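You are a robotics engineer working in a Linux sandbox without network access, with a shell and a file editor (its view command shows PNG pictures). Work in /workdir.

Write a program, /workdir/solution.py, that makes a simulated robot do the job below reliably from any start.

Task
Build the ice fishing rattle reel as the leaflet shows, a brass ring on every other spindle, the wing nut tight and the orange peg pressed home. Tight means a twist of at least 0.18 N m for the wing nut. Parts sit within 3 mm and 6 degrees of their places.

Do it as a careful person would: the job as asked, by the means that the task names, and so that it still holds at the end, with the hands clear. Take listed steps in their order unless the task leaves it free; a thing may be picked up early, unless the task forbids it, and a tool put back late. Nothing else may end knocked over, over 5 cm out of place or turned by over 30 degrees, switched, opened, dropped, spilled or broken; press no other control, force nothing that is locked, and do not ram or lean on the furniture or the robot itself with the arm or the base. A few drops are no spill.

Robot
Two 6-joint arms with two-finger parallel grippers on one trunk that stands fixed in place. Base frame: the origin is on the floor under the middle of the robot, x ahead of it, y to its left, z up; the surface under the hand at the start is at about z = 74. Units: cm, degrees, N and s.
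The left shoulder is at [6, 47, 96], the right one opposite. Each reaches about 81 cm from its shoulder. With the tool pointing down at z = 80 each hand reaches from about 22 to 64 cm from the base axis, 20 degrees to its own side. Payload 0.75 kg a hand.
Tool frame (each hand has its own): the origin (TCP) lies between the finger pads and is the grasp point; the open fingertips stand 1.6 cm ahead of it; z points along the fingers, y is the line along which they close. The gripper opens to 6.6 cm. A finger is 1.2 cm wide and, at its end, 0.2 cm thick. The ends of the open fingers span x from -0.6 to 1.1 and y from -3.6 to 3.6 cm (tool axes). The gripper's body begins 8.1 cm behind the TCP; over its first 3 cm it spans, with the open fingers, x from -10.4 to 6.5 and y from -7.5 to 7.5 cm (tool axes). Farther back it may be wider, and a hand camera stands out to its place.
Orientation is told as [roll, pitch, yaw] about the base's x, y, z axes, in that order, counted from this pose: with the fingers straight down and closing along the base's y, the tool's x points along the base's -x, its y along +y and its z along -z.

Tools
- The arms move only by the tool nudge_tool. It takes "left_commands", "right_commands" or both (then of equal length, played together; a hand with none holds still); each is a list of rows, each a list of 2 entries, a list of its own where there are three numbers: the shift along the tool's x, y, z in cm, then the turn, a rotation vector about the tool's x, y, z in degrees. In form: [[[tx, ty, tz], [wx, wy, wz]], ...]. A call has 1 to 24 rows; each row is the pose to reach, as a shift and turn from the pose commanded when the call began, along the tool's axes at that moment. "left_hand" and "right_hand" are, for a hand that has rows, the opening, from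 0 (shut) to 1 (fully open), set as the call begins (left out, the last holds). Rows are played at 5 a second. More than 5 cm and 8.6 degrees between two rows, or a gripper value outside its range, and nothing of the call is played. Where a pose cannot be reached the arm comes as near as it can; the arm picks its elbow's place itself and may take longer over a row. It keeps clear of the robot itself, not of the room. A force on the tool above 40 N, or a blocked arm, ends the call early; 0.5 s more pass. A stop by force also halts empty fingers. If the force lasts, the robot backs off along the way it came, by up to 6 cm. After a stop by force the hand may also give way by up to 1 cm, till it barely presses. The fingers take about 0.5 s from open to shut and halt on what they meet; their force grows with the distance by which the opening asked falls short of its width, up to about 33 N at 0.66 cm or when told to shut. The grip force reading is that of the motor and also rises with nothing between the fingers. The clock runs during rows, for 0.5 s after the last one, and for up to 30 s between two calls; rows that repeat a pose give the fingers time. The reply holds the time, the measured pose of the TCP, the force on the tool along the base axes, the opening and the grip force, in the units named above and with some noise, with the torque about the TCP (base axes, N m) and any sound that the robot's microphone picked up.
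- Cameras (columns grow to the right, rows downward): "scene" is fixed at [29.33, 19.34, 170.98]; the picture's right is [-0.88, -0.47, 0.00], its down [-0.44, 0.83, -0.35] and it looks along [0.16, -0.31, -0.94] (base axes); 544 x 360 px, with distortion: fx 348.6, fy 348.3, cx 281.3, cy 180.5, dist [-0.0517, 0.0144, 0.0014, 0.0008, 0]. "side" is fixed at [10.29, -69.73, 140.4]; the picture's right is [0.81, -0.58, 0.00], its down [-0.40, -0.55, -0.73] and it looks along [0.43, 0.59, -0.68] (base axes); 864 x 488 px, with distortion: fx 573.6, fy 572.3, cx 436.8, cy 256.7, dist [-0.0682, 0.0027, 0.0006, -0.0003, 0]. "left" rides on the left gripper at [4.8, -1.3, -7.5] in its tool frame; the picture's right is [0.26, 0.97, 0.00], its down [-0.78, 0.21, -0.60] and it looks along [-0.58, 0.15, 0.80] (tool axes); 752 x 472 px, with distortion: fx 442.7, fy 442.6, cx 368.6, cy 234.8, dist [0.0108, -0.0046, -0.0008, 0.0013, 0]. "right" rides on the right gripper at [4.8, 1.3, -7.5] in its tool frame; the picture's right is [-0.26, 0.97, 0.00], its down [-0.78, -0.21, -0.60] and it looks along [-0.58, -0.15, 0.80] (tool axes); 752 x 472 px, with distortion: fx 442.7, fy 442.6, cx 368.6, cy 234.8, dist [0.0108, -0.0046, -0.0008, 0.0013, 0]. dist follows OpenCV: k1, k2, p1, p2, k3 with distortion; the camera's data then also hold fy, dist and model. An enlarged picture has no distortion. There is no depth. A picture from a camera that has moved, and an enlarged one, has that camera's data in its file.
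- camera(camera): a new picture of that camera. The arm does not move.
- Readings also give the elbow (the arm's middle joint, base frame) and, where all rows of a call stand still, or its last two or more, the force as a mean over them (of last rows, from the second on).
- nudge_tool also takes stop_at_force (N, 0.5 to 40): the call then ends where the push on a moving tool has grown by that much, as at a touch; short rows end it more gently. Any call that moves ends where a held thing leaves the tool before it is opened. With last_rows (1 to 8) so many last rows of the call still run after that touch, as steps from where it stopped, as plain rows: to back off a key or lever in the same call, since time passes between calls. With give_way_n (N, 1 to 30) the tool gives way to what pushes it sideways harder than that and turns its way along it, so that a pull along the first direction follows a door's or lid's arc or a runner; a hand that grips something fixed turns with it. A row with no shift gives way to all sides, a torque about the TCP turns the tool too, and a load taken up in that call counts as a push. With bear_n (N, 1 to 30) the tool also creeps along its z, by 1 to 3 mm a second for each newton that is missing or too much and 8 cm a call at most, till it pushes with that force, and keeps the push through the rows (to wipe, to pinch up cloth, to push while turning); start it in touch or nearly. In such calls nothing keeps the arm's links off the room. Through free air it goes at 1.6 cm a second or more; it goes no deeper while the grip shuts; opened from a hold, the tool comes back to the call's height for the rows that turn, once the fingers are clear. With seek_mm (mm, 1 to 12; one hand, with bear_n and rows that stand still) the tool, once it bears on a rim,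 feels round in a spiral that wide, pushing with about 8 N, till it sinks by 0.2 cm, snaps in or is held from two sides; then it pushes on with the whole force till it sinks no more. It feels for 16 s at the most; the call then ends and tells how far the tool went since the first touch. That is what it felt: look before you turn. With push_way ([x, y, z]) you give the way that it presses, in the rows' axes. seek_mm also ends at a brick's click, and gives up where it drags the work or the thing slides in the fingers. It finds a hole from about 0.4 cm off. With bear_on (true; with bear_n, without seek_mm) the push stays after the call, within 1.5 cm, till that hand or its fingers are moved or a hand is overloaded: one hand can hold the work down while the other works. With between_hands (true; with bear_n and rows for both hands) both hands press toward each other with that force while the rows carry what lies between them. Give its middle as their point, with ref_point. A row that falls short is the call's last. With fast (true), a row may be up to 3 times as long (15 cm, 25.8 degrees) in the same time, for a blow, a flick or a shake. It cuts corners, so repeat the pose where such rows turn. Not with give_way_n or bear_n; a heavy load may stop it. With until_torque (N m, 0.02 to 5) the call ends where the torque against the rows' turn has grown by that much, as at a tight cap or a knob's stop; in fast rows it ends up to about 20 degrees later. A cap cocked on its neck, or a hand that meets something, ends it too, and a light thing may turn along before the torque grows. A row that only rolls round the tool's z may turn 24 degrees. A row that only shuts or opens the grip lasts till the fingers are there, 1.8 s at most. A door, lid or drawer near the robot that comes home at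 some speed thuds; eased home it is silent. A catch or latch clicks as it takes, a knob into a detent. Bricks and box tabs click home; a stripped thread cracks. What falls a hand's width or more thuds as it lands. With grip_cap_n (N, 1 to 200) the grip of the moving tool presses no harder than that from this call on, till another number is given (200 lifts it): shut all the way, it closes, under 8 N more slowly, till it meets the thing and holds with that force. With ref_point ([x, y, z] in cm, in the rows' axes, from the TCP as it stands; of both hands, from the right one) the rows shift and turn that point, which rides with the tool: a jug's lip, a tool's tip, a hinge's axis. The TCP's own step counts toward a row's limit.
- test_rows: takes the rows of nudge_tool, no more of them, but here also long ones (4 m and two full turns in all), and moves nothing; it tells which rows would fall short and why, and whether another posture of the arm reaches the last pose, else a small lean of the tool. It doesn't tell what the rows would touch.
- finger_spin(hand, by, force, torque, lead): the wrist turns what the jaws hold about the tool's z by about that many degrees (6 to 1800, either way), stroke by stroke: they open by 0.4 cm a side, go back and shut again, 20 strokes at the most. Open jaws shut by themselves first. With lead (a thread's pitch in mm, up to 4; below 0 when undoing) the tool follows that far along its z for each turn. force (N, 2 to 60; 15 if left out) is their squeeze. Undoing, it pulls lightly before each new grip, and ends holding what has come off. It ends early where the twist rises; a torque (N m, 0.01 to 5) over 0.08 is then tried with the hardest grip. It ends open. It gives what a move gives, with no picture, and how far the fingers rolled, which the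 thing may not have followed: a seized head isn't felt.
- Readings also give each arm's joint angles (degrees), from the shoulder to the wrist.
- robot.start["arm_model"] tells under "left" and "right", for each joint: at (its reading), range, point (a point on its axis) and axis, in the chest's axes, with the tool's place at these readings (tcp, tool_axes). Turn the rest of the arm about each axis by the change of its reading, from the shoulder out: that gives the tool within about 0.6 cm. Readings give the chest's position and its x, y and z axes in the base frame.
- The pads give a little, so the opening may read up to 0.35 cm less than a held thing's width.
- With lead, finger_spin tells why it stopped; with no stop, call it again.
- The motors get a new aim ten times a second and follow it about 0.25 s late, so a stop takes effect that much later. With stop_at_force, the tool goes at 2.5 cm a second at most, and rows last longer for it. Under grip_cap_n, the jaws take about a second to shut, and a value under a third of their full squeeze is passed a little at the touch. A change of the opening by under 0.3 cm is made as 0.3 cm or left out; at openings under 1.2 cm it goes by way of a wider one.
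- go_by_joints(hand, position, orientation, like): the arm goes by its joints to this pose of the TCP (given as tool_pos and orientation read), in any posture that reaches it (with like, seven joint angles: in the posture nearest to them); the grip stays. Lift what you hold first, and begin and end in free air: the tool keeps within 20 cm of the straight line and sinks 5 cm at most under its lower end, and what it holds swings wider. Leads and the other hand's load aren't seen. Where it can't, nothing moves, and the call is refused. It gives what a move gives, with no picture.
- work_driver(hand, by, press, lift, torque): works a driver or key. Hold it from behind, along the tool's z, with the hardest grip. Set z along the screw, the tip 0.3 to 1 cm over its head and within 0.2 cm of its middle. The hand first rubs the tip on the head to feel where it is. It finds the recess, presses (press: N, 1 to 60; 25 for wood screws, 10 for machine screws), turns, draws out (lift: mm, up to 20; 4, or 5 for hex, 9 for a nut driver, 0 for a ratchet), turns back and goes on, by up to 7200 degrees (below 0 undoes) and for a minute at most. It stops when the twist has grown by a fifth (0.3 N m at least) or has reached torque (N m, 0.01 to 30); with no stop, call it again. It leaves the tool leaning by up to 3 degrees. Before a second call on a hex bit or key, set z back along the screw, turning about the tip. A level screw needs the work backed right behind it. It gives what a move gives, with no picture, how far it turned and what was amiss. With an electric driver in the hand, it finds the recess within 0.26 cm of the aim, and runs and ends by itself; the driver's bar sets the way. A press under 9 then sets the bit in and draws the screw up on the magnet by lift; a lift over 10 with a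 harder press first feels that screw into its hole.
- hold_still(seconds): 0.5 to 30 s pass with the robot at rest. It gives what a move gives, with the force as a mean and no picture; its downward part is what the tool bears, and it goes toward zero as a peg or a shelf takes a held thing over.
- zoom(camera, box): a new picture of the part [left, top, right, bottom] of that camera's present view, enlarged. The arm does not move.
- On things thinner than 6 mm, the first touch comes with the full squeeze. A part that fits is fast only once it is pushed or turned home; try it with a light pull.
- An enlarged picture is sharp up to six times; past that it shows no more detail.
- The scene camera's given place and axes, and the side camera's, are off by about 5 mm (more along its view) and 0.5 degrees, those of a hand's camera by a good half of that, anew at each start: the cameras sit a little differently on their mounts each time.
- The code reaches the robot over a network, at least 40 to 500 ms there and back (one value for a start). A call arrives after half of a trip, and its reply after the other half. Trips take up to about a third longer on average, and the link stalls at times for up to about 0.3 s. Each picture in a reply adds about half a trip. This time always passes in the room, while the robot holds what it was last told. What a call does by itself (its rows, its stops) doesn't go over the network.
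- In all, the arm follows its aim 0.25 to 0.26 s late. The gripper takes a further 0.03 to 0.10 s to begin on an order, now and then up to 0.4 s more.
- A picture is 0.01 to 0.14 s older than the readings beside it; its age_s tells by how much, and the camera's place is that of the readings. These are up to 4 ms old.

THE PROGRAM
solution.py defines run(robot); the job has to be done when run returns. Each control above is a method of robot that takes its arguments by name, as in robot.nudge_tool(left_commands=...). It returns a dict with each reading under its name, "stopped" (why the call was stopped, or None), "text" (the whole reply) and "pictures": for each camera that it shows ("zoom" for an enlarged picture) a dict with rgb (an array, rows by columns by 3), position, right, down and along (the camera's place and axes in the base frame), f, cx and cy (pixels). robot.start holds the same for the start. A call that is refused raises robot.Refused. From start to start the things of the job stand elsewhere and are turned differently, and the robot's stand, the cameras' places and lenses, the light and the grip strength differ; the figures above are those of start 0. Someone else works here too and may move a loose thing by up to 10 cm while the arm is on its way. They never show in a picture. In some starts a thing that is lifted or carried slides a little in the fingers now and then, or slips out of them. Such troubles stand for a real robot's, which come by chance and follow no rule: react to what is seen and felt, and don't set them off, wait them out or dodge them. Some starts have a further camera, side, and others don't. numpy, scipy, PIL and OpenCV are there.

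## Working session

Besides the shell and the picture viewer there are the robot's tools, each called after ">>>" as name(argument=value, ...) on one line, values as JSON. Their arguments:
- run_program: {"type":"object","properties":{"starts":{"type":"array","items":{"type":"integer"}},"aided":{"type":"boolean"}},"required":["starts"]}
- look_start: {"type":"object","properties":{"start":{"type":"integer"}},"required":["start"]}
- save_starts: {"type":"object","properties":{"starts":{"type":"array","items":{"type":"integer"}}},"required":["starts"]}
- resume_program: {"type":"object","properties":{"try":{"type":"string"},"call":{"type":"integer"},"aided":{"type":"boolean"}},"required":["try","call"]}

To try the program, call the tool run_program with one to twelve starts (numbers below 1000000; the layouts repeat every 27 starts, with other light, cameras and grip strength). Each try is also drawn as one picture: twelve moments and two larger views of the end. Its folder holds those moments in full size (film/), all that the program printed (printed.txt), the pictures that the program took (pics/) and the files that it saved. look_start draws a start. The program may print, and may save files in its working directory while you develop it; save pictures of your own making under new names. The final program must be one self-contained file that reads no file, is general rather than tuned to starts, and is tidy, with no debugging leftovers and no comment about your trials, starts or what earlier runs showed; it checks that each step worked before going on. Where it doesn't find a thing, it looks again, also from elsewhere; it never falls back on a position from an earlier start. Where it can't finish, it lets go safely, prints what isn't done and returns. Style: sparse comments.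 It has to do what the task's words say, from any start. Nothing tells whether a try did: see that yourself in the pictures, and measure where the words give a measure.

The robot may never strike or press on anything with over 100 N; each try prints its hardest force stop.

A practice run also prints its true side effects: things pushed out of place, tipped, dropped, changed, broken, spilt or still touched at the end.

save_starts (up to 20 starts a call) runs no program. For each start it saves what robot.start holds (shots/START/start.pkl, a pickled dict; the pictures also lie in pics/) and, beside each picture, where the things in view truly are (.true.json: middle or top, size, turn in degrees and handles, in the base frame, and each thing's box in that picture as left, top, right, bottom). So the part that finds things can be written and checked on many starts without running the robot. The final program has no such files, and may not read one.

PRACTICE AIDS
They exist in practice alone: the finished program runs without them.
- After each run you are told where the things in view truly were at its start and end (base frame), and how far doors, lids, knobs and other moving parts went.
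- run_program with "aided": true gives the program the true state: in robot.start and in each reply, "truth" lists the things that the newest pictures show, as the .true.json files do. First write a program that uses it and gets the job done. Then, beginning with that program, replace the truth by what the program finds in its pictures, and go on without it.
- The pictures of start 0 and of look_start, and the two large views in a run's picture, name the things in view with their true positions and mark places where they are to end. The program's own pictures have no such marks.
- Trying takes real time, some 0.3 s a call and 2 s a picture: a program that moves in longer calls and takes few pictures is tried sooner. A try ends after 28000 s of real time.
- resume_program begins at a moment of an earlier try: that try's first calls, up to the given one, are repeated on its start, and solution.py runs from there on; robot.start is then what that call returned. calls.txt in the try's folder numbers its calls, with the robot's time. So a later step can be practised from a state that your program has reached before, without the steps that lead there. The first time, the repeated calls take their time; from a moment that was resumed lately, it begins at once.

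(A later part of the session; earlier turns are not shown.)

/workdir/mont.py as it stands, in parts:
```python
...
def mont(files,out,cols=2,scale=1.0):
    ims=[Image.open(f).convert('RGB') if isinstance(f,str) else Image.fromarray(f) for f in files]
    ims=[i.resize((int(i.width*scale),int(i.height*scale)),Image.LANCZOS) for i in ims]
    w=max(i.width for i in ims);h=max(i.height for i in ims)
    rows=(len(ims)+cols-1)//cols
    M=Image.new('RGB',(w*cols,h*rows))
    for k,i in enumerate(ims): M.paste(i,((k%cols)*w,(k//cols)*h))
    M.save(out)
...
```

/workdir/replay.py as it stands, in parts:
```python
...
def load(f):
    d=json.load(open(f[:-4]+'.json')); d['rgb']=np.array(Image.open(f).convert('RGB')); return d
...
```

>>> run_program(starts=[419,420,421,422,423,424,425,426,427,428,429,430])

```text
start 419: the program ran to its end; ended at 1055 s after 508 calls; force stops 0; side effects: none; picture: runs/082_start419/film.png
truly, at the start (base frame, cm): reel arm middle [50.3, 0.1, 80.5], turned 97.0 degrees; nylon spacer middle [32.6, 3.2, 74.6], turned -14.0 degrees; reel disc middle [30.6, 35.5, 75.2], turned 16.0 degrees; reel disc middle [51.9, 39.6, 75.2], turned 113.0 degrees; hub sleeve middle [27.1, 22.7, 75.6], turned 20.0 degrees; cage spindle middle [45.1, -17.9, 78.5], turned -91.0 degrees; cage spindle middle [49.5, -17.9, 78.5], turned -91.0 degrees; cage spindle middle [45.0, -21.9, 78.5], turned -91.0 degrees; cage spindle middle [49.4, -21.9, 78.5], turned -91.0 degrees; cage spindle middle [45.0, -25.9, 78.5], turned -91.0 degrees; cage spindle middle [49.4, -25.9, 78.5], turned -91.0 degrees; rattle ring middle [58.1, -16.5, 74.6], turned -55.0 degrees; rattle ring middle [29.2, -29.7, 74.6], turned -53.0 degrees;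 rattle ring middle [28.1, -8.4, 74.6], turned 58.0 degrees; drag washer middle [23.9, -14.5, 76.2], turned -69.0 degrees; steel collar middle [25.6, -18.7, 76.2], turned -69.0 degrees
truly, at the end (base frame, cm): reel arm middle [43.1, -7.5, 80.5], turned -15.0 degrees; nylon spacer middle [37.5, -6.0, 76.6], turned -40.0 degrees; reel disc middle [37.5, -5.9, 78.4], turned -129.0 degrees; reel disc middle [37.5, -5.9, 84.0], turned 111.0 degrees; hub sleeve middle [37.5, -5.9, 81.2], turned 120.0 degrees; cage spindle middle [39.1, -10.0, 80.5], turned -80.0 degrees; cage spindle middle [34.7, -9.3, 80.5], turned 144.0 degrees; cage spindle middle [41.8, -6.6, 80.5], turned -107.0 degrees; cage spindle middle [33.2, -5.2, 80.5], turned -86.0 degrees; cage spindle middle [40.3, -2.5, 80.5], turned -70.0 degrees; cage spindle middle [36.0, -1.8, 80.5], turned -53.0 degrees; rattle ring middle [41.8, -6.5, 78.8], turned 66.0 degrees; rattle ring middle [35.9, -1.7, 78.8], turned 73.0 degrees; rattle ring middle [34.8, -9.2, 78.8], turned 79.0 degrees; drag washer middle [37.5, -5.9, 85.4], turned -175.0 degrees; steel collar middle [37.6, -5.9, 85.8], turned -129.0 degrees
the sleeve is not where it was; looking again
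the spindle is not where it was; looking again
the washer has turned in the fingers; looking again
The rattle reel is built.

start 420: the program ran to its end; ended at 1017 s after 412 calls; force stops 0; side effects: none; picture: runs/082_start420/film.png
truly, at the start (base frame, cm): reel arm middle [47.9, -2.7, 80.5], turned -144.0 degrees; nylon spacer middle [65.6, 18.6, 74.6], turned 145.0 degrees; reel disc middle [32.9, 26.2, 75.2], turned 59.0 degrees; reel disc middle [52.5, 34.9, 75.2], turned -163.0 degrees; hub sleeve middle [55.4, 14.4, 75.6], turned 102.0 degrees; cage spindle middle [54.3, -18.2, 78.5], turned -107.0 degrees; cage spindle middle [58.5, -19.5, 78.5], turned -107.0 degrees; cage spindle middle [53.2, -22.1, 78.5], turned -107.0 degrees; cage spindle middle [57.4, -23.4, 78.5], turned -107.0 degrees; cage spindle middle [52.0, -25.9, 78.5], turned -107.0 degrees; cage spindle middle [56.2, -27.2, 78.5], turned -107.0 degrees; rattle ring middle [42.5, -28.4, 74.6], turned -132.0 degrees; rattle ring middle [31.5, -3.9, 74.6], turned 160.0 degrees; rattle ring middle [45.2, -21.6, 74.6], turned -116.0 degrees; drag washer middle [31.7, -22.1, 76.2], turned -91.0 degrees; steel collar middle [31.6, -26.6, 76.2], turned -91.0 degrees
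truly, at the end (base frame, cm): reel arm middle [35.4, -10.8, 80.5], turned -140.0 degrees; nylon spacer middle [39.8, -7.1, 76.6], turned 110.0 degrees; reel disc middle [39.8, -7.1, 78.4], turned 115.0 degrees; reel disc middle [39.8, -7.1, 84.0], turned 174.0 degrees; hub sleeve middle [39.8, -7.1, 81.2], turned 98.0 degrees; cage spindle middle [41.6, -11.2, 80.5], turned -81.0 degrees; cage spindle middle [37.3, -10.7, 80.5], turned -80.0 degrees; cage spindle middle [44.2, -7.6, 80.5], turned -143.0 degrees; cage spindle middle [35.4, -6.7, 80.5], turned -81.0 degrees; cage spindle middle [42.4, -3.6, 80.5], turned -83.0 degrees; cage spindle middle [38.0, -3.2, 80.5], turned -21.0 degrees; rattle ring middle [37.3, -10.6, 78.8], turned -122.0 degrees; rattle ring middle [44.1, -7.5, 78.8], turned -98.0 degrees; rattle ring middle [38.1, -3.2, 78.8], turned 180.0 degrees; drag washer middle [39.8, -7.1, 85.4], turned -112.0 degrees; steel collar middle [39.8, -7.1, 85.8], turned -100.0 degrees
the reel arm is not where it was; looking again
The rattle reel is built.

start 421: the program ran to its end; ended at 919 s after 413 calls; force stops 0; side effects: none; picture: runs/082_start421/film.png
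truly, at the start (base frame, cm): reel arm middle [46.9, -5.9, 80.5], turned 93.0 degrees; nylon spacer middle [26.7, 14.8, 74.6], turned -154.0 degrees; reel disc middle [41.7, 20.9, 75.2], turned -7.0 degrees; reel disc middle [59.6, 15.2, 75.2], turned 94.0 degrees; hub sleeve middle [26.0, 3.6, 75.6], turned -144.0 degrees; cage spindle middle [41.9, -23.4, 78.5], turned -68.0 degrees; cage spindle middle [45.9, -21.7, 78.5], turned -68.0 degrees; cage spindle middle [43.3, -27.1, 78.5], turned -68.0 degrees; cage spindle middle [47.4, -25.5, 78.5], turned -68.0 degrees; cage spindle middle [44.8, -30.8, 78.5], turned -68.0 degrees; cage spindle middle [48.9, -29.2, 78.5], turned -68.0 degrees; rattle ring middle [63.0, 3.9, 74.6], turned 72.0 degrees; rattle ring middle [61.0, -18.3, 74.6], turned -69.0 degrees; rattle ring middle [58.1, -12.0, 74.6], turned 49.0 degrees; drag washer middle [33.3, -18.3, 76.2], turned -103.0 degrees; steel collar middle [32.3, -22.7, 76.2], turned -103.0 degrees
truly, at the end (base frame, cm): reel arm middle [43.3, -5.5, 80.5], turned 99.0 degrees; nylon spacer middle [44.3, -11.3, 76.6], turned -55.0 degrees; reel disc middle [44.2, -11.2, 84.0], turned 85.0 degrees; reel disc middle [44.2, -11.2, 78.4], turned 85.0 degrees; hub sleeve middle [44.2, -11.2, 81.2], turned 127.0 degrees; cage spindle middle [47.8, -13.7, 80.5], turned -4.0 degrees; cage spindle middle [40.3, -13.1, 80.5], turned -64.0 degrees; cage spindle middle [44.7, -6.8, 80.5], turned -6.0 degrees; cage spindle middle [43.9, -15.6, 80.5], turned -48.0 degrees; cage spindle middle [48.2, -9.4, 80.5], turned -84.0 degrees; cage spindle middle [40.7, -8.7, 80.5], turned -82.0 degrees; rattle ring middle [40.6, -8.7, 78.8], turned 68.0 degrees; rattle ring middle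 [48.2, -9.4, 78.8], turned -75.0 degrees; rattle ring middle [43.9, -15.5, 78.8], turned 44.0 degrees; drag washer middle [44.3, -11.2, 85.4], turned -172.0 degrees; steel collar middle [44.3, -11.2, 85.8], turned -157.0 degrees
The rattle reel is built.

start 422: the program ran to its end; ended at 1035 s after 429 calls; force stops 0; side effects: none; picture: runs/082_start422/film.png
truly, at the start (base frame, cm): reel arm middle [51.3, -0.8, 80.5], turned -9.0 degrees; nylon spacer middle [36.1, 10.4, 74.6], turned 26.0 degrees; reel disc middle [32.6, 27.1, 75.2], turned 81.0 degrees; reel disc middle [58.2, 26.8, 75.2], turned 133.0 degrees; hub sleeve middle [59.2, 9.3, 75.6], turned -178.0 degrees; cage spindle middle [54.1, -19.2, 78.5], turned -67.0 degrees; cage spindle middle [58.1, -17.4, 78.5], turned -67.0 degrees; cage spindle middle [55.7, -22.8, 78.5], turned -67.0 degrees; cage spindle middle [59.7, -21.1, 78.5], turned -67.0 degrees; cage spindle middle [57.2, -26.5, 78.5], turned -67.0 degrees; cage spindle middle [61.3, -24.8, 78.5], turned -67.0 degrees; rattle ring middle [31.6, 0.7, 74.6], turned 149.0 degrees; rattle ring middle [35.3, -10.0, 74.6], turned -176.0 degrees; rattle ring middle [44.8, -16.4, 74.6], turned 81.0 degrees; drag washer middle [31.6, -16.5, 76.2], turned -99.0 degrees; steel collar middle [30.9, -20.9, 76.2], turned -99.0 degrees
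truly, at the end (base frame, cm): reel arm middle [34.4, -1.3, 80.5], turned -22.0 degrees; nylon spacer middle [29.0, 0.9, 76.6], turned 15.0 degrees; reel disc middle [29.0, 0.9, 78.4], turned -6.0 degrees; reel disc middle [29.0, 0.9, 84.0], turned 113.0 degrees; hub sleeve middle [29.0, 1.0, 81.2], turned 120.0 degrees; cage spindle middle [33.4, 0.4, 80.5], turned -95.0 degrees; cage spindle middle [26.4, -2.6, 80.5], turned -13.0 degrees; cage spindle middle [27.3, 5.0, 80.5], turned 19.0 degrees; cage spindle middle [30.7, -3.1, 80.5], turned -15.0 degrees; cage spindle middle [31.6, 4.4, 80.5], turned -37.0 degrees; cage spindle middle [24.6, 1.4, 80.5], turned -6.0 degrees; rattle ring middle [31.6, 4.4, 78.8], turned 67.0 degrees; rattle ring middle [30.8, -3.1, 78.8], turned -116.0 degrees; rattle ring middle [24.7, 1.4, 78.8], turned 45.0 degrees; drag washer middle [29.0, 0.9, 85.4], turned -115.0 degrees; steel collar middle [29.0, 0.9, 85.8], turned -176.0 degrees
The rattle reel is built.

start 423: the program ran to its end; ended at 971 s after 450 calls; force stops 0; side effects: none; picture: runs/082_start423/film.png
truly, at the start (base frame, cm): reel arm middle [47.1, 8.0, 80.5], turned 96.0 degrees; nylon spacer middle [36.8, 25.3, 74.6], turned -8.0 degrees; reel disc middle [35.6, 39.6, 75.2], turned -58.0 degrees; reel disc middle [55.5, 43.5, 75.2], turned 95.0 degrees; hub sleeve middle [51.4, 28.0, 75.6], turned -126.0 degrees; cage spindle middle [55.3, -12.8, 78.5], turned -89.0 degrees; cage spindle middle [59.7, -12.8, 78.5], turned -89.0 degrees; cage spindle middle [55.3, -16.8, 78.5], turned -89.0 degrees; cage spindle middle [59.7, -16.8, 78.5], turned -89.0 degrees; cage spindle middle [55.4, -20.8, 78.5], turned -89.0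 degrees; cage spindle middle [59.8, -20.8, 78.5], turned -89.0 degrees; rattle ring middle [31.6, 19.0, 74.6], turned -178.0 degrees; rattle ring middle [36.3, 15.6, 74.6], turned 169.0 degrees; rattle ring middle [49.1, -31.7, 74.6], turned -19.0 degrees; drag washer middle [29.6, -5.9, 76.2], turned -67.0 degrees; steel collar middle [31.4, -10.0, 76.2], turned -67.0 degrees
truly, at the end (base frame, cm): reel arm middle [34.6, 3.3, 80.5], turned -31.0 degrees; nylon spacer middle [29.6, 6.4, 76.6], turned 124.0 degrees; reel disc middle [29.5, 6.4, 78.4], turned -95.0 degrees; reel disc middle [29.5, 6.4, 84.0], turned 25.0 degrees; hub sleeve middle [29.5, 6.3, 81.2], turned -176.0 degrees; cage spindle middle [33.1, 3.8, 80.5], turned -33.0 degrees; cage spindle middle [29.1, 2.0, 80.5], turned -51.0 degrees; cage spindle middle [29.9, 10.8, 80.5], turned -48.0 degrees; cage spindle middle [25.5, 4.5, 80.5], turned -51.0 degrees; cage spindle middle [33.5, 8.2, 80.5], turned -103.0 degrees; cage spindle middle [26.0, 8.9, 80.5], turned -72.0 degrees; rattle ring middle [33.1, 3.9, 78.8], turned 131.0 degrees; rattle ring middle [29.8, 10.7, 78.8], turned -167.0 degrees; rattle ring middle [25.6, 4.5, 78.8], turned 35.0 degrees; drag washer middle [29.5, 6.4, 85.3], turned -121.0 degrees; steel collar middle [29.6, 6.4, 85.8], turned -164.0 degrees
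The rattle reel is built.

start 424: the program ran to its end; ended at 1128 s after 471 calls; force stops 0; side effects: none; picture: runs/082_start424/film.png
truly, at the start (base frame, cm): reel arm middle [45.5, -1.2, 80.5], turned -176.0 degrees; nylon spacer middle [31.7, 15.0, 74.6], turned 122.0 degrees; reel disc middle [34.7, 27.8, 75.2], turned -89.0 degrees; reel disc middle [52.3, 16.7, 75.2], turned -145.0 degrees; hub sleeve middle [22.5, 4.7, 75.6], turned 76.0 degrees; cage spindle middle [45.0, -25.5, 78.5], turned -112.0 degrees; cage spindle middle [49.1, -27.1, 78.5], turned -112.0 degrees; cage spindle middle [43.6, -29.2, 78.5], turned -112.0 degrees; cage spindle middle [47.6, -30.8, 78.5], turned -112.0 degrees; cage spindle middle [42.1, -32.9, 78.5], turned -112.0 degrees; cage spindle middle [46.2, -34.5, 78.5], turned -112.0 degrees; rattle ring middle [23.2, -6.1, 74.6], turned 149.0 degrees; rattle ring middle [45.3, -17.3, 74.6], turned -91.0 degrees; rattle ring middle [61.4, -23.0, 74.6], turned 30.0 degrees; drag washer middle [26.7, -11.4, 76.2], turned -96.0 degrees; steel collar middle [26.2, -15.9, 76.2], turned -96.0 degrees
truly, at the end (base frame, cm): reel arm middle [35.9, 2.3, 80.5], turned -131.0 degrees; nylon spacer middle [39.7, 6.7, 76.6], turned 175.0 degrees; reel disc middle [39.7, 6.8, 84.0], turned -100.0 degrees; reel disc middle [39.7, 6.7, 78.4], turned -159.0 degrees; hub sleeve middle [39.7, 6.7, 81.2], turned -159.0 degrees; cage spindle middle [43.1, 4.0, 80.5], turned -20.0 degrees; cage spindle middle [39.0, 2.4, 80.5], turned -57.0 degrees; cage spindle middle [43.8, 8.3, 80.5], turned 26.0 degrees; cage spindle middle [35.6, 5.2, 80.5], turned -21.0 degrees; cage spindle middle [40.4,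 11.1, 80.5], turned 20.0 degrees; cage spindle middle [36.3, 9.5, 80.5], turned -35.0 degrees; rattle ring middle [43.8, 8.4, 78.8], turned 169.0 degrees; rattle ring middle [36.2, 9.6, 78.8], turned -55.0 degrees; rattle ring middle [38.9, 2.5, 78.8], turned 79.0 degrees; drag washer middle [39.7, 6.8, 85.4], turned -102.0 degrees; steel collar middle [39.7, 6.8, 85.8], turned 14.0 degrees
the reel arm is not where it was; looking again
The rattle reel is built.

start 425: the program ran to its end; ended at 1079 s after 472 calls; force stops 0; side effects: none; picture: runs/082_start425/film.png
truly, at the start (base frame, cm): reel arm middle [43.0, 9.1, 80.5], turned -90.0 degrees; nylon spacer middle [30.4, 5.2, 74.6], turned -35.0 degrees; reel disc middle [35.8, 32.1, 75.2], turned -139.0 degrees; reel disc middle [57.4, 33.6, 75.2], turned -11.0 degrees; hub sleeve middle [25.3, 7.6, 75.6], turned -44.0 degrees; cage spindle middle [46.2, -11.6, 78.5], turned -84.0 degrees; cage spindle middle [50.5, -11.2, 78.5], turned -84.0 degrees; cage spindle middle [46.5, -15.6, 78.5], turned -84.0 degrees; cage spindle middle [50.9, -15.2, 78.5], turned -84.0 degrees; cage spindle middle [46.9, -19.6, 78.5], turned -84.0 degrees; cage spindle middle [51.3, -19.1, 78.5], turned -84.0 degrees; rattle ring middle [25.5, 2.4, 74.6], turned -94.0 degrees; rattle ring middle [58.9, -22.1, 74.6], turned 155.0 degrees; rattle ring middle [48.5, -29.9, 74.6], turned 172.0 degrees; drag washer middle [35.8, -9.3, 76.2], turned -99.0 degrees; steel collar middle [35.1, -13.7, 76.2], turned -99.0 degrees
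truly, at the end (base frame, cm): reel arm middle [40.5, 7.4, 80.5], turned 8.0 degrees; nylon spacer middle [34.7, 6.6, 76.6], turned -101.0 degrees; reel disc middle [34.6, 6.6, 78.4], turned 159.0 degrees; reel disc middle [34.6, 6.6, 84.0], turned -81.0 degrees; hub sleeve middle [34.7, 6.6, 81.2], turned -115.0 degrees; cage spindle middle [30.5, 8.2, 80.5], turned -97.0 degrees; cage spindle middle [31.2, 3.8, 80.5], turned -53.0 degrees; cage spindle middle [34.0, 10.9, 80.5], turned -143.0 degrees; cage spindle middle [35.3, 2.2, 80.5], turned -65.0 degrees; cage spindle middle [38.1, 9.3, 80.5], turned -144.0 degrees; cage spindle middle [38.7, 5.0, 80.5], turned -51.0 degrees; rattle ring middle [35.2, 2.3, 78.8], turned -10.0 degrees; rattle ring middle [38.1, 9.3, 78.8], turned 149.0 degrees; rattle ring middle [30.4, 8.2, 78.8], turned 135.0 degrees; drag washer middle [34.6, 6.6, 85.4], turned -144.0 degrees; steel collar middle [34.7, 6.6, 85.8], turned -129.0 degrees
The rattle reel is built.

start 426: the program ran to its end; ended at 969 s after 424 calls; force stops 0; side effects: none; picture: runs/082_start426/film.png
truly, at the start (base frame, cm): reel arm middle [41.2, 2.9, 80.5], turned -174.0 degrees; nylon spacer middle [28.7, -13.1, 74.6], turned -30.0 degrees; reel disc middle [38.9, 17.8, 75.2], turned -89.0 degrees; reel disc middle [53.7, 23.1, 75.2], turned 99.0 degrees; hub sleeve middle [25.0, 3.2, 75.6], turned -147.0 degrees; cage spindle middle [42.1, -19.7, 78.5], turned -99.0 degrees; cage spindle middle [46.4, -20.4, 78.5], turned -99.0 degrees; cage spindle middle [41.5, -23.6, 78.5], turned -99.0 degrees; cage spindle middle [45.8, -24.3, 78.5], turned -99.0 degrees; cage spindle middle [40.8, -27.6, 78.5], turned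 -99.0 degrees; cage spindle middle [45.2, -28.3, 78.5], turned -99.0 degrees; rattle ring middle [28.2, -17.9, 74.6], turned -6.0 degrees; rattle ring middle [44.3, -12.8, 74.6], turned -154.0 degrees; rattle ring middle [25.6, -45.4, 74.6], turned -120.0 degrees; drag washer middle [23.1, -22.6, 76.2], turned -91.0 degrees; steel collar middle [23.0, -27.1, 76.2], turned -91.0 degrees
truly, at the end (base frame, cm): reel arm middle [36.8, -10.5, 80.5], turned -93.0 degrees; nylon spacer middle [37.2, -4.7, 76.6], turned -94.0 degrees; reel disc middle [37.2, -4.8, 78.4], turned -140.0 degrees; reel disc middle [37.2, -4.8, 84.0], turned 39.0 degrees; hub sleeve middle [37.2, -4.7, 81.2], turned -63.0 degrees; cage spindle middle [33.0, -3.2, 80.5], turned -111.0 degrees; cage spindle middle [33.8, -7.6, 80.5], turned -83.0 degrees; cage spindle middle [36.4, -0.5, 80.5], turned -39.0 degrees; cage spindle middle [37.9, -9.1, 80.5], turned -82.0 degrees; cage spindle middle [40.5, -2.0, 80.5], turned -94.0 degrees; cage spindle middle [41.3, -6.3, 80.5], turned -19.0 degrees; rattle ring middle [41.3, -6.2, 78.8], turned -27.0 degrees; rattle ring middle [36.4, -0.4, 78.8], turned -175.0 degrees; rattle ring middle [33.8, -7.6, 78.8], turned 144.0 degrees; drag washer middle [37.2, -4.8, 85.4], turned 146.0 degrees; steel collar middle [37.2, -4.8, 85.8], turned 145.0 degrees
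The rattle reel is built.

start 427: the program ran to its end; ended at 1021 s after 433 calls; force stops 0; side effects: none; picture: runs/082_start427/film.png
truly, at the start (base frame, cm): reel arm middle [55.8, -7.5, 80.5], turned 121.0 degrees; nylon spacer middle [49.0, 16.0, 74.6], turned 59.0 degrees; reel disc middle [37.3, 28.4, 75.2], turned 9.0 degrees; reel disc middle [65.1, 22.4, 75.2], turned -66.0 degrees; hub sleeve middle [33.9, 15.7, 75.6], turned 16.0 degrees; cage spindle middle [50.6, -25.0, 78.5], turned -119.0 degrees; cage spindle middle [54.4, -27.1, 78.5], turned -119.0 degrees; cage spindle middle [48.7, -28.5, 78.5], turned -119.0 degrees; cage spindle middle [52.5, -30.6, 78.5], turned -119.0 degrees; cage spindle middle [46.7, -32.0, 78.5], turned -119.0 degrees; cage spindle middle [50.6, -34.1, 78.5], turned -119.0 degrees; rattle ring middle [34.0, -13.2, 74.6], turned -45.0 degrees; rattle ring middle [36.2, -40.0, 74.6], turned 156.0 degrees; rattle ring middle [55.5, -41.6, 74.6], turned 75.0 degrees; drag washer middle [34.0, -24.6, 76.2], turned -66.0 degrees; steel collar middle [35.9, -28.7, 76.2], turned -66.0 degrees
truly, at the end (base frame, cm): reel arm middle [36.8, -0.9, 80.5], turned 122.0 degrees; reel disc middle [39.9, -5.8, 78.4], turned -104.0 degrees; reel disc middle [40.0, -5.8, 84.0], turned -104.0 degrees; hub sleeve middle [39.9, -5.8, 81.2], turned 63.0 degrees; cage spindle middle [35.7, -7.0, 80.5], turned -93.0 degrees; cage spindle middle [38.9, -10.0, 80.5], turned -91.0 degrees; cage spindle middle [36.8, -2.7, 80.5], turned -138.0 degrees; cage spindle middle [43.1, -8.8, 80.5], turned -43.0 degrees; cage spindle middle [41.1, -1.5, 80.5], turned -61.0 degrees; cage spindle middle [44.2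, -4.6, 80.5], turned -115.0 degrees; rattle ring middle [44.1, -4.7, 78.8], turned -44.0 degrees; rattle ring middle [36.9, -2.7, 78.8], turned -127.0 degrees; rattle ring middle [39.0, -10.0, 78.8], turned 151.0 degrees; drag washer middle [40.0, -5.8, 85.4], turned 48.0 degrees; steel collar middle [40.0, -5.8, 85.8], turned 61.0 degrees; wing nut middle [39.9, -5.9, 87.1], turned -48.0 degrees
The rattle reel is built.

start 428: the program ran to its end; ended at 1131 s after 461 calls; force stops 0; side effects: none; picture: runs/082_start428/film.png
truly, at the start (base frame, cm): reel arm middle [46.5, -1.4, 80.5], turned 178.0 degrees; nylon spacer middle [38.2, 8.2, 74.6], turned 40.0 degrees; reel disc middle [38.2, 22.7, 75.2], turned 43.0 degrees; reel disc middle [52.7, 40.0, 75.2], turned -174.0 degrees; hub sleeve middle [39.1, 40.9, 75.6], turned -152.0 degrees; cage spindle middle [45.7, -12.0, 78.5], turned -93.0 degrees; cage spindle middle [50.1, -12.2, 78.5], turned -93.0 degrees; cage spindle middle [45.5, -16.0, 78.5], turned -93.0 degrees; cage spindle middle [49.9, -16.2, 78.5], turned -93.0 degrees; cage spindle middle [45.3, -20.0, 78.5], turned -93.0 degrees; cage spindle middle [49.7, -20.2, 78.5], turned -93.0 degrees; rattle ring middle [37.3, -18.8, 74.6], turned 83.0 degrees; rattle ring middle [55.4, -14.2, 74.6], turned -18.0 degrees; rattle ring middle [46.4, -28.1, 74.6], turned 54.0 degrees; drag washer middle [30.7, -2.7, 76.2], turned -104.0 degrees; steel collar middle [29.7, -7.1, 76.2], turned -104.0 degrees
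truly, at the end (base frame, cm): reel arm middle [43.2, 1.5, 80.5], turned -59.0 degrees; nylon spacer middle [40.2, 6.5, 76.6], turned 92.0 degrees; reel disc middle [40.2, 6.4, 78.4], turned 48.0 degrees; reel disc middle [40.1, 6.5, 84.0], turned 168.0 degrees; hub sleeve middle [40.2, 6.5, 81.2], turned 168.0 degrees; cage spindle middle [35.8, 7.4, 80.5], turned -87.0 degrees; cage spindle middle [37.2, 3.2, 80.5], turned -88.0 degrees; cage spindle middle [38.8, 10.6, 80.5], turned -56.0 degrees; cage spindle middle [41.5, 2.2, 80.5], turned -71.0 degrees; cage spindle middle [43.1, 9.7, 80.5], turned -27.0 degrees; cage spindle middle [44.4, 5.5, 80.5], turned 4.0 degrees; rattle ring middle [35.9, 7.3, 78.8], turned 117.0 degrees; rattle ring middle [41.6, 2.3, 78.8], turned 45.0 degrees; rattle ring middle [43.0, 9.7, 78.8], turned 154.0 degrees; drag washer middle [40.1, 6.5, 85.4], turned -137.0 degrees; steel collar middle [40.1, 6.5, 85.8], turned -51.0 degrees
the reel arm is not where it was; looking again
The rattle reel is built.

start 429: the program ran to its end; ended at 1024 s after 442 calls; force stops 0; side effects: none; picture: runs/082_start429/film.png
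truly, at the start (base frame, cm): reel arm middle [47.4, 7.2, 80.5], turned 180.0 degrees; nylon spacer middle [28.6, 28.6, 74.6], turned 98.0 degrees; reel disc middle [49.7, 44.8, 75.2], turned -80.0 degrees; reel disc middle [53.7, 28.1, 75.2], turned -173.0 degrees; hub sleeve middle [41.2, 17.1, 75.6], turned -129.0 degrees; cage spindle middle [53.5, -7.6, 78.5], turned -123.0 degrees; cage spindle middle [57.2, -10.0, 78.5], turned -123.0 degrees; cage spindle middle [51.3, -10.9, 78.5], turned -123.0 degrees; cage spindle middle [55.0, -13.3, 78.5], turned -123.0 degrees; cage spindle middle [49.1, -14.3, 78.5], turned -123.0 degrees; cage spindle middle [52.8, -16.7, 78.5], turned -123.0 degrees; rattle ring middle [43.4, -14.7, 74.6], turned 0.0 degrees; rattle ring middle [47.6, -23.4, 74.6], turned 12.0 degrees; rattle ring middle [24.8, 3.9, 74.6], turned -69.0 degrees; drag washer middle [37.7, -2.8, 76.2], turned -101.0 degrees; steel collar middle [36.8, -7.3, 76.2], turned -101.0 degrees
truly, at the end (base frame, cm): reel arm middle [32.5, 13.2, 80.5], turned 118.0 degrees; nylon spacer middle [35.2, 8.1, 76.6], turned 111.0 degrees; reel disc middle [35.2, 8.1, 84.0], turned -138.0 degrees; reel disc middle [35.2, 8.1, 78.4], turned 162.0 degrees; hub sleeve middle [35.2, 8.1, 81.2], turned -144.0 degrees; cage spindle middle [36.0, 3.8, 80.5], turned -108.0 degrees; cage spindle middle [31.9, 5.1, 80.5], turned -107.0 degrees; cage spindle middle [39.3, 6.7, 80.5], turned -75.0 degrees; cage spindle middle [30.9, 9.4, 80.5], turned -95.0 degrees; cage spindle middle [38.4, 11.0, 80.5], turned -77.0 degrees; cage spindle middle [34.2, 12.4, 80.5], turned 162.0 degrees; rattle ring middle [39.2, 6.8, 78.8], turned 87.0 degrees; rattle ring middle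 [34.2, 12.3, 78.8], turned 175.0 degrees; rattle ring middle [31.8, 5.0, 78.8], turned 1.0 degrees; drag washer middle [35.1, 8.1, 85.4], turned -138.0 degrees; steel collar middle [35.1, 8.1, 85.8], turned -145.0 degrees
The rattle reel is built.

start 430: the program ran to its end; ended at 900 s after 419 calls; force stops 0; side effects: none; picture: runs/082_start430/film.png
truly, at the start (base frame, cm): reel arm middle [40.1, -1.3, 80.5], turned 89.0 degrees; nylon spacer middle [32.6, 12.9, 74.6], turned 7.0 degrees; reel disc middle [34.5, 26.2, 75.2], turned -108.0 degrees; reel disc middle [59.0, 29.6, 75.2], turned -174.0 degrees; hub sleeve middle [25.3, -5.3, 75.6], turned 24.0 degrees; cage spindle middle [42.0, -24.5, 78.5], turned -94.0 degrees; cage spindle middle [46.4, -24.8, 78.5], turned -94.0 degrees; cage spindle middle [41.7, -28.5, 78.5], turned -94.0 degrees; cage spindle middle [46.1, -28.8, 78.5], turned -94.0 degrees; cage spindle middle [41.4, -32.4, 78.5], turned -94.0 degrees; cage spindle middle [45.7, -32.8, 78.5], turned -94.0 degrees; rattle ring middle [51.4, -6.3, 74.6], turned 43.0 degrees; rattle ring middle [52.4, -24.1, 74.6], turned -144.0 degrees; rattle ring middle [38.5, -38.2, 74.6], turned 111.0 degrees; drag washer middle [35.2, -17.3, 76.2], turned -90.0 degrees; steel collar middle [35.2, -21.8, 76.2], turned -90.0 degrees
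truly, at the end (base frame, cm): reel arm middle [38.9, -2.3, 80.5], turned 97.0 degrees; nylon spacer middle [39.6, -8.1, 76.6], turned 77.0 degrees; reel disc middle [39.6, -8.1, 78.4], turned -55.0 degrees; reel disc middle [39.6, -8.1, 84.0], turned 125.0 degrees; hub sleeve middle [39.6, -8.1, 81.2], turned 83.0 degrees; cage spindle middle [42.1, -11.7, 80.5], turned -31.0 degrees; cage spindle middle [37.7, -12.0, 80.5], turned -88.0 degrees; cage spindle middle [44.0, -7.7, 80.5], turned -110.0 degrees; cage spindle middle [35.2, -8.4, 80.5], turned -67.0 degrees; cage spindle middle [41.4, -4.1, 80.5], turned -44.0 degrees; cage spindle middle [37.0, -4.4, 80.5], turned -134.0 degrees; rattle ring middle [42.0, -11.8, 78.8], turned 28.0 degrees; rattle ring middle [41.3, -4.2, 78.8], turned -102.0 degrees; rattle ring middle [35.3, -8.5, 78.8], turned 159.0 degrees; drag washer middle [39.6, -8.1, 85.4], turned -88.0 degrees; steel collar middle [39.6, -8.1, 85.8], turned -138.0 degrees
the wing nut slipped out of the fingers; looking again
The rattle reel is built.
```

```bash
cd /workdir && ls runs/082_start419 runs/082_start419/film && ls runs/082_start419/pics | tail -8 && tail -5 runs/082_start419/calls.txt | cut -c1-300; cmp solution.py runs/082_start419/solution.py && echo same
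```

```text
runs/082_start419:
calls.txt
film
film.png
pics
printed.txt
solution.py

runs/082_start419/film:
00_0s.png
01_43s.png
02_104s.png
03_146s.png
04_218s.png
05_259s.png
06_356s.png
07_434s.png
08_614s.png
09_757s.png
10_986s.png
11_1055s.png
530_zoom.json
530_zoom.png
533_zoom.json
533_zoom.png
539_zoom.json
539_zoom.png
553_zoom.json
553_zoom.png
504 1042.7 s nudge_tool
505 1048.1 s nudge_tool
506 1050.9 s nudge_tool
507 1051.0 s zoom
508 1055.5 s nudge_tool
same
```

View /workdir/runs/082_start419/film.png

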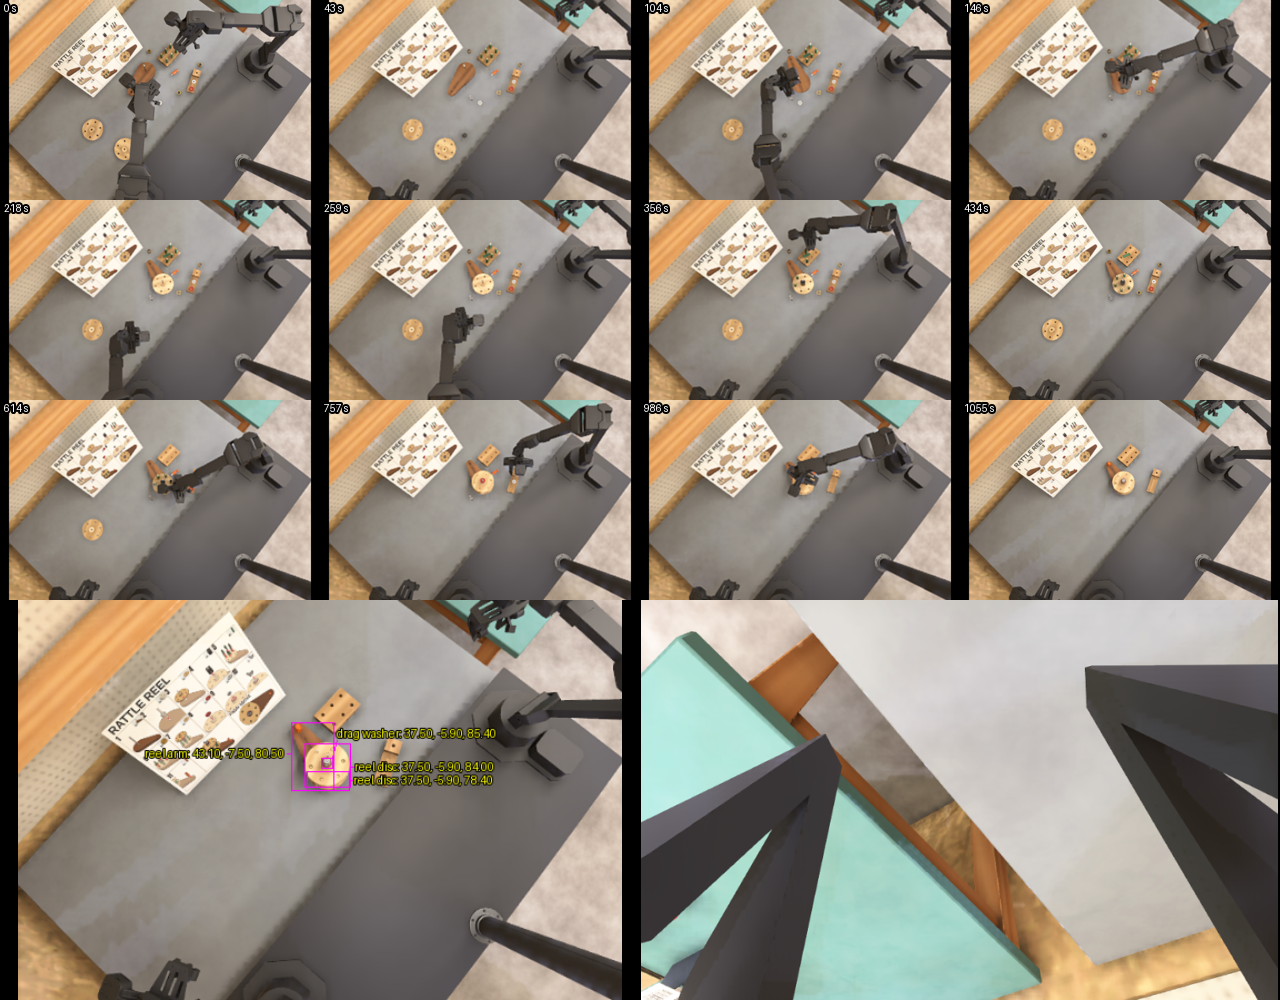

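```bash
cd /workdir && for s in $(seq 419 430); do echo $s $(ls runs/082_start$s/pics/*.png | wc -l) $(ls runs/082_start$s/pics/*.png | xargs -n1 basename | sort -n | tail -4); done; cat mont.py
python mont.py v/end082.jpg 4 0.5 $(for s in $(seq 419 430); do echo runs/082_start$s/pics/$(ls runs/082_start$s/pics/*.png | xargs -n1 basename | sort -n | tail -1); done)
python mont.py v/end082b.jpg 4 0.8 $(for s in $(seq 419 430); do ls runs/082_start$s/film/11_*; done)
```

```text
419 136 530_zoom.png 533_zoom.png 539_zoom.png 553_zoom.png
420 92 440_zoom.png 443_zoom.png 449_zoom.png 461_right.png
421 85 437_zoom.png 444_right.png 447_zoom.png 460_right.png
422 92 458_zoom.png 464_zoom.png 466_zoom.png 480_zoom.png
423 92 477_zoom.png 483_zoom.png 486_zoom.png 498_zoom.png
424 113 496_zoom.png 502_right.png 504_zoom.png 518_right.png
425 96 497_zoom.png 503_zoom.png 506_zoom.png 519_zoom.png
426 90 448_zoom.png 451_zoom.png 458_zoom.png 472_right.png
427 91 455_zoom.png 462_left.png 464_zoom.png 478_left.png
428 103 482_zoom.png 489_zoom.png 495_zoom.png 511_zoom.png
429 94 472_left.png 474_zoom.png 481_zoom.png 491_left.png
430 96 437_left.png 442_zoom.png 448_zoom.png 464_zoom.png
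import sys
from PIL import Image
def mont(files,out,cols=2,scale=1.0):
    ims=[Image.open(f).convert('RGB') if isinstance(f,str) else Image.fromarray(f) for f in files]
    ims=[i.resize((int(i.width*scale),int(i.height*scale)),Image.LANCZOS) for i in ims]
    w=max(i.width for i in ims);h=max(i.height for i in ims)
    rows=(len(ims)+cols-1)//cols
    M=Image.new('RGB',(w*cols,h*rows))
    for k,i in enumerate(ims): M.paste(i,((k%cols)*w,(k//cols)*h))
    M.save(out)
if __name__=='__main__':
    mont(sys.argv[4:],sys.argv[1],int(sys.argv[2]),float(sys.argv[3]))
```

View /workdir/v/end082.jpg

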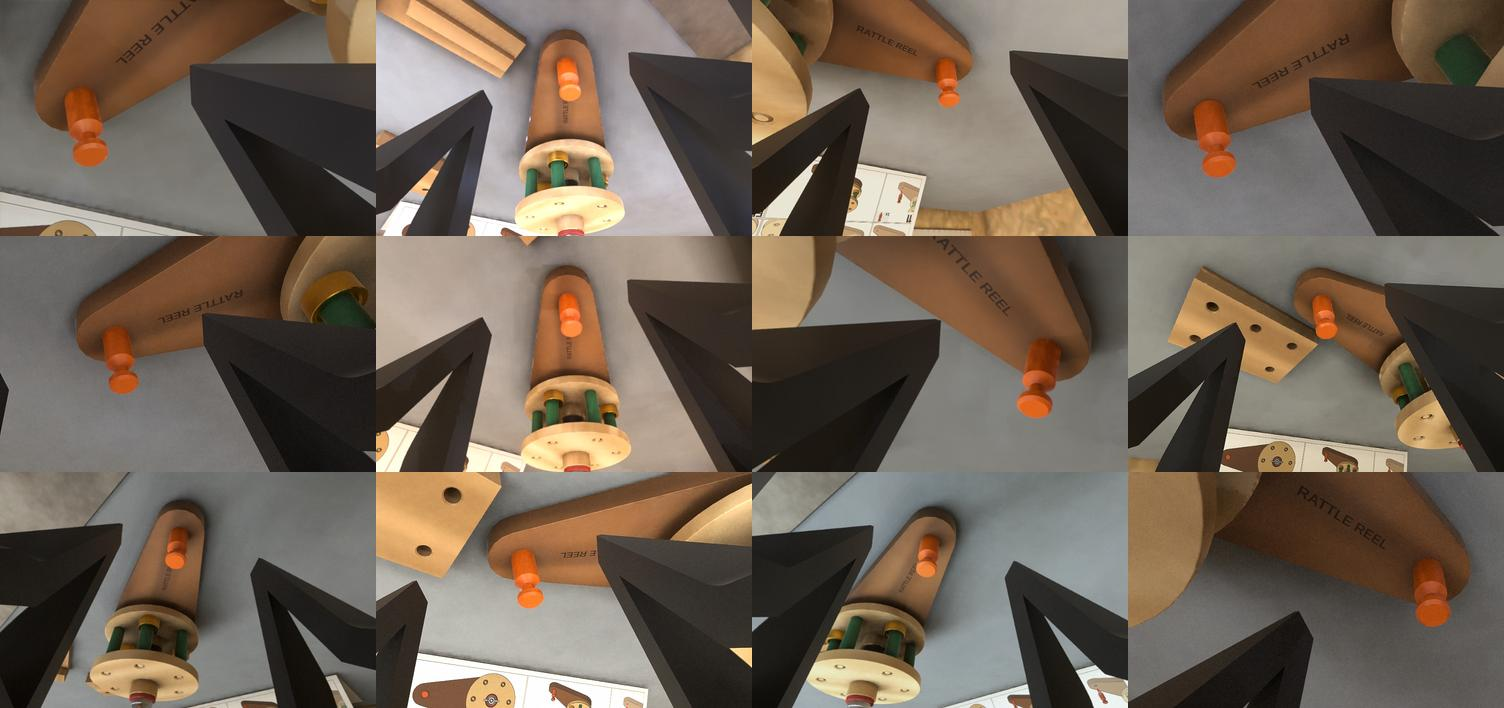

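View /workdir/v/end082b.jpg

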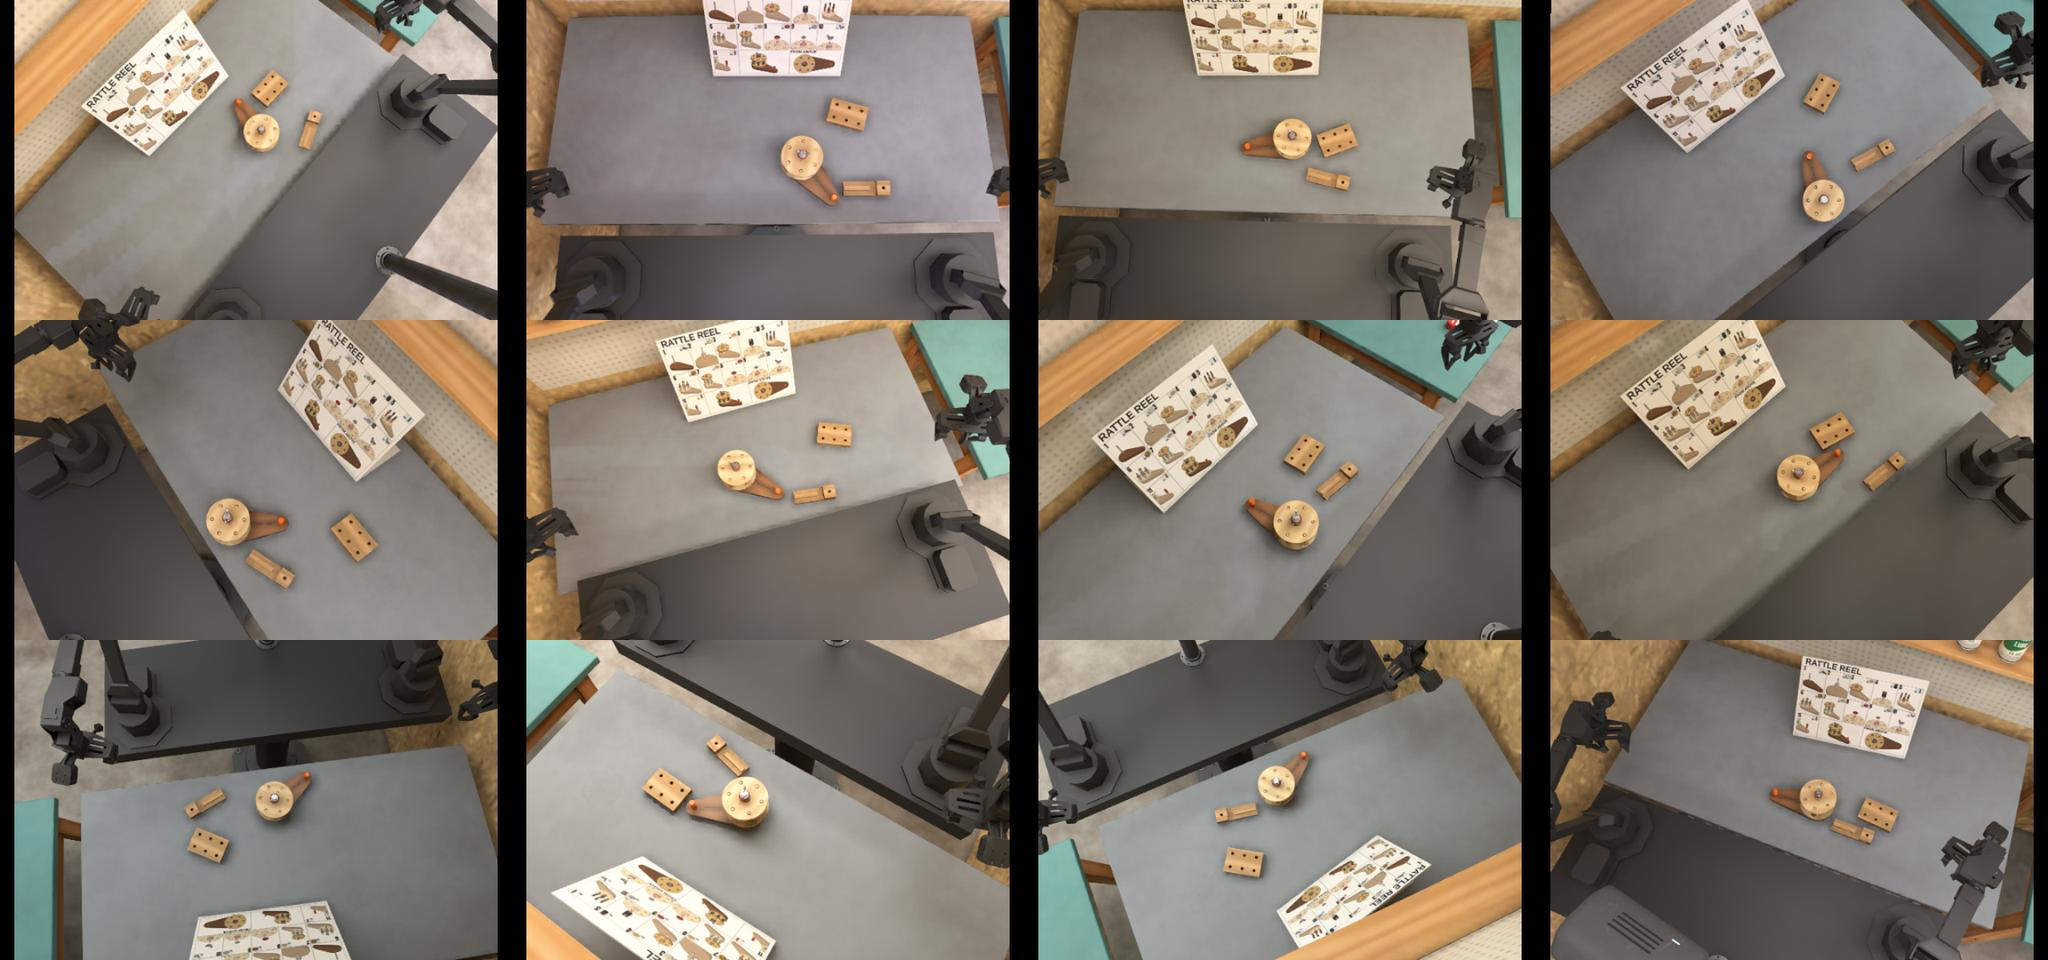

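```bash
cd /workdir && python - <<'E'
import glob,os,json,numpy as np
from PIL import Image,ImageDraw
from mont import mont
ims=[]
for s in range(419,431):
    fs=sorted(glob.glob(f'runs/082_start{s}/pics/*.png'),key=lambda f:int(os.path.basename(f).split('_')[0]))
    # last close picture with much of the red washer in it
    best=None
    for f in fs[-14:]:
        a=np.array(Image.open(f).convert('RGB')).astype(int)
        d=json.load(open(f[:-4]+'.json'))
        red=((a[...,0]>1.9*a[...,1])&(a[...,0]>1.9*a[...,2])&(a[...,0]>70)&(abs(a[...,1]-a[...,2])<14)).mean()
        if red>.002 and d['position'][2]<104: best=f
    im=Image.open(best or fs[-7]).convert('RGB').resize((500,314)); ImageDraw.Draw(im).text((5,5),f'{s} {os.path.basename(best or fs[-7])}',fill=(255,255,0)); ims.append(np.array(im))
    print(s,best,[os.path.basename(f) for f in fs[-9:]])
mont(ims,'v/nut082.jpg',4,1)
E
```

```text
419 runs/082_start419/pics/525_right.png ['477_right.png', '492_right.png', '508_right.png', '525_right.png', '528_right.png', '530_zoom.png', '533_zoom.png', '539_zoom.png', '553_zoom.png']
420 runs/082_start420/pics/440_zoom.png ['397_right.png', '412_right.png', '419_right.png', '434_right.png', '437_right.png', '440_zoom.png', '443_zoom.png', '449_zoom.png', '461_right.png']
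421 runs/082_start421/pics/435_zoom.png ['397_right.png', '414_right.png', '430_right.png', '433_right.png', '435_zoom.png', '437_zoom.png', '444_right.png', '447_zoom.png', '460_right.png']
422 runs/082_start422/pics/466_zoom.png ['418_left.png', '434_left.png', '450_left.png', '454_right.png', '456_zoom.png', '458_zoom.png', '464_zoom.png', '466_zoom.png', '480_zoom.png']
423 runs/082_start423/pics/486_zoom.png ['455_left.png', '458_left.png', '460_zoom.png', '465_zoom.png', '471_zoom.png', '477_zoom.png', '483_zoom.png', '486_zoom.png', '498_zoom.png']
424 runs/082_start424/pics/474_left.png ['474_left.png', '479_right.png', '481_zoom.png', '483_zoom.png', '490_zoom.png', '496_zoom.png', '502_right.png', '504_zoom.png', '518_right.png']
425 runs/082_start425/pics/506_zoom.png ['457_left.png', '473_left.png', '489_left.png', '492_left.png', '494_zoom.png', '497_zoom.png', '503_zoom.png', '506_zoom.png', '519_zoom.png']
426 runs/082_start426/pics/443_right.png ['410_right.png', '416_right.png', '433_right.png', '443_right.png', '446_right.png', '448_zoom.png', '451_zoom.png', '458_zoom.png', '472_right.png']
427 runs/082_start427/pics/464_zoom.png ['417_right.png', '433_right.png', '446_right.png', '450_left.png', '452_zoom.png', '455_zoom.png', '462_left.png', '464_zoom.png', '478_left.png']
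428 runs/082_start428/pics/467_left.png ['452_left.png', '467_left.png', '471_right.png', '473_zoom.png', '476_zoom.png', '482_zoom.png', '489_zoom.png', '495_zoom.png', '511_zoom.png']
429 runs/082_start429/pics/467_left.png ['433_left.png', '439_left.png', '456_left.png', '467_left.png', '470_left.png', '472_left.png', '474_zoom.png', '481_zoom.png', '491_left.png']
430 runs/082_start430/pics/430_right.png ['392_right.png', '408_right.png', '414_right.png', '430_right.png', '435_left.png', '437_left.png', '442_zoom.png', '448_zoom.png', '464_zoom.png']
```

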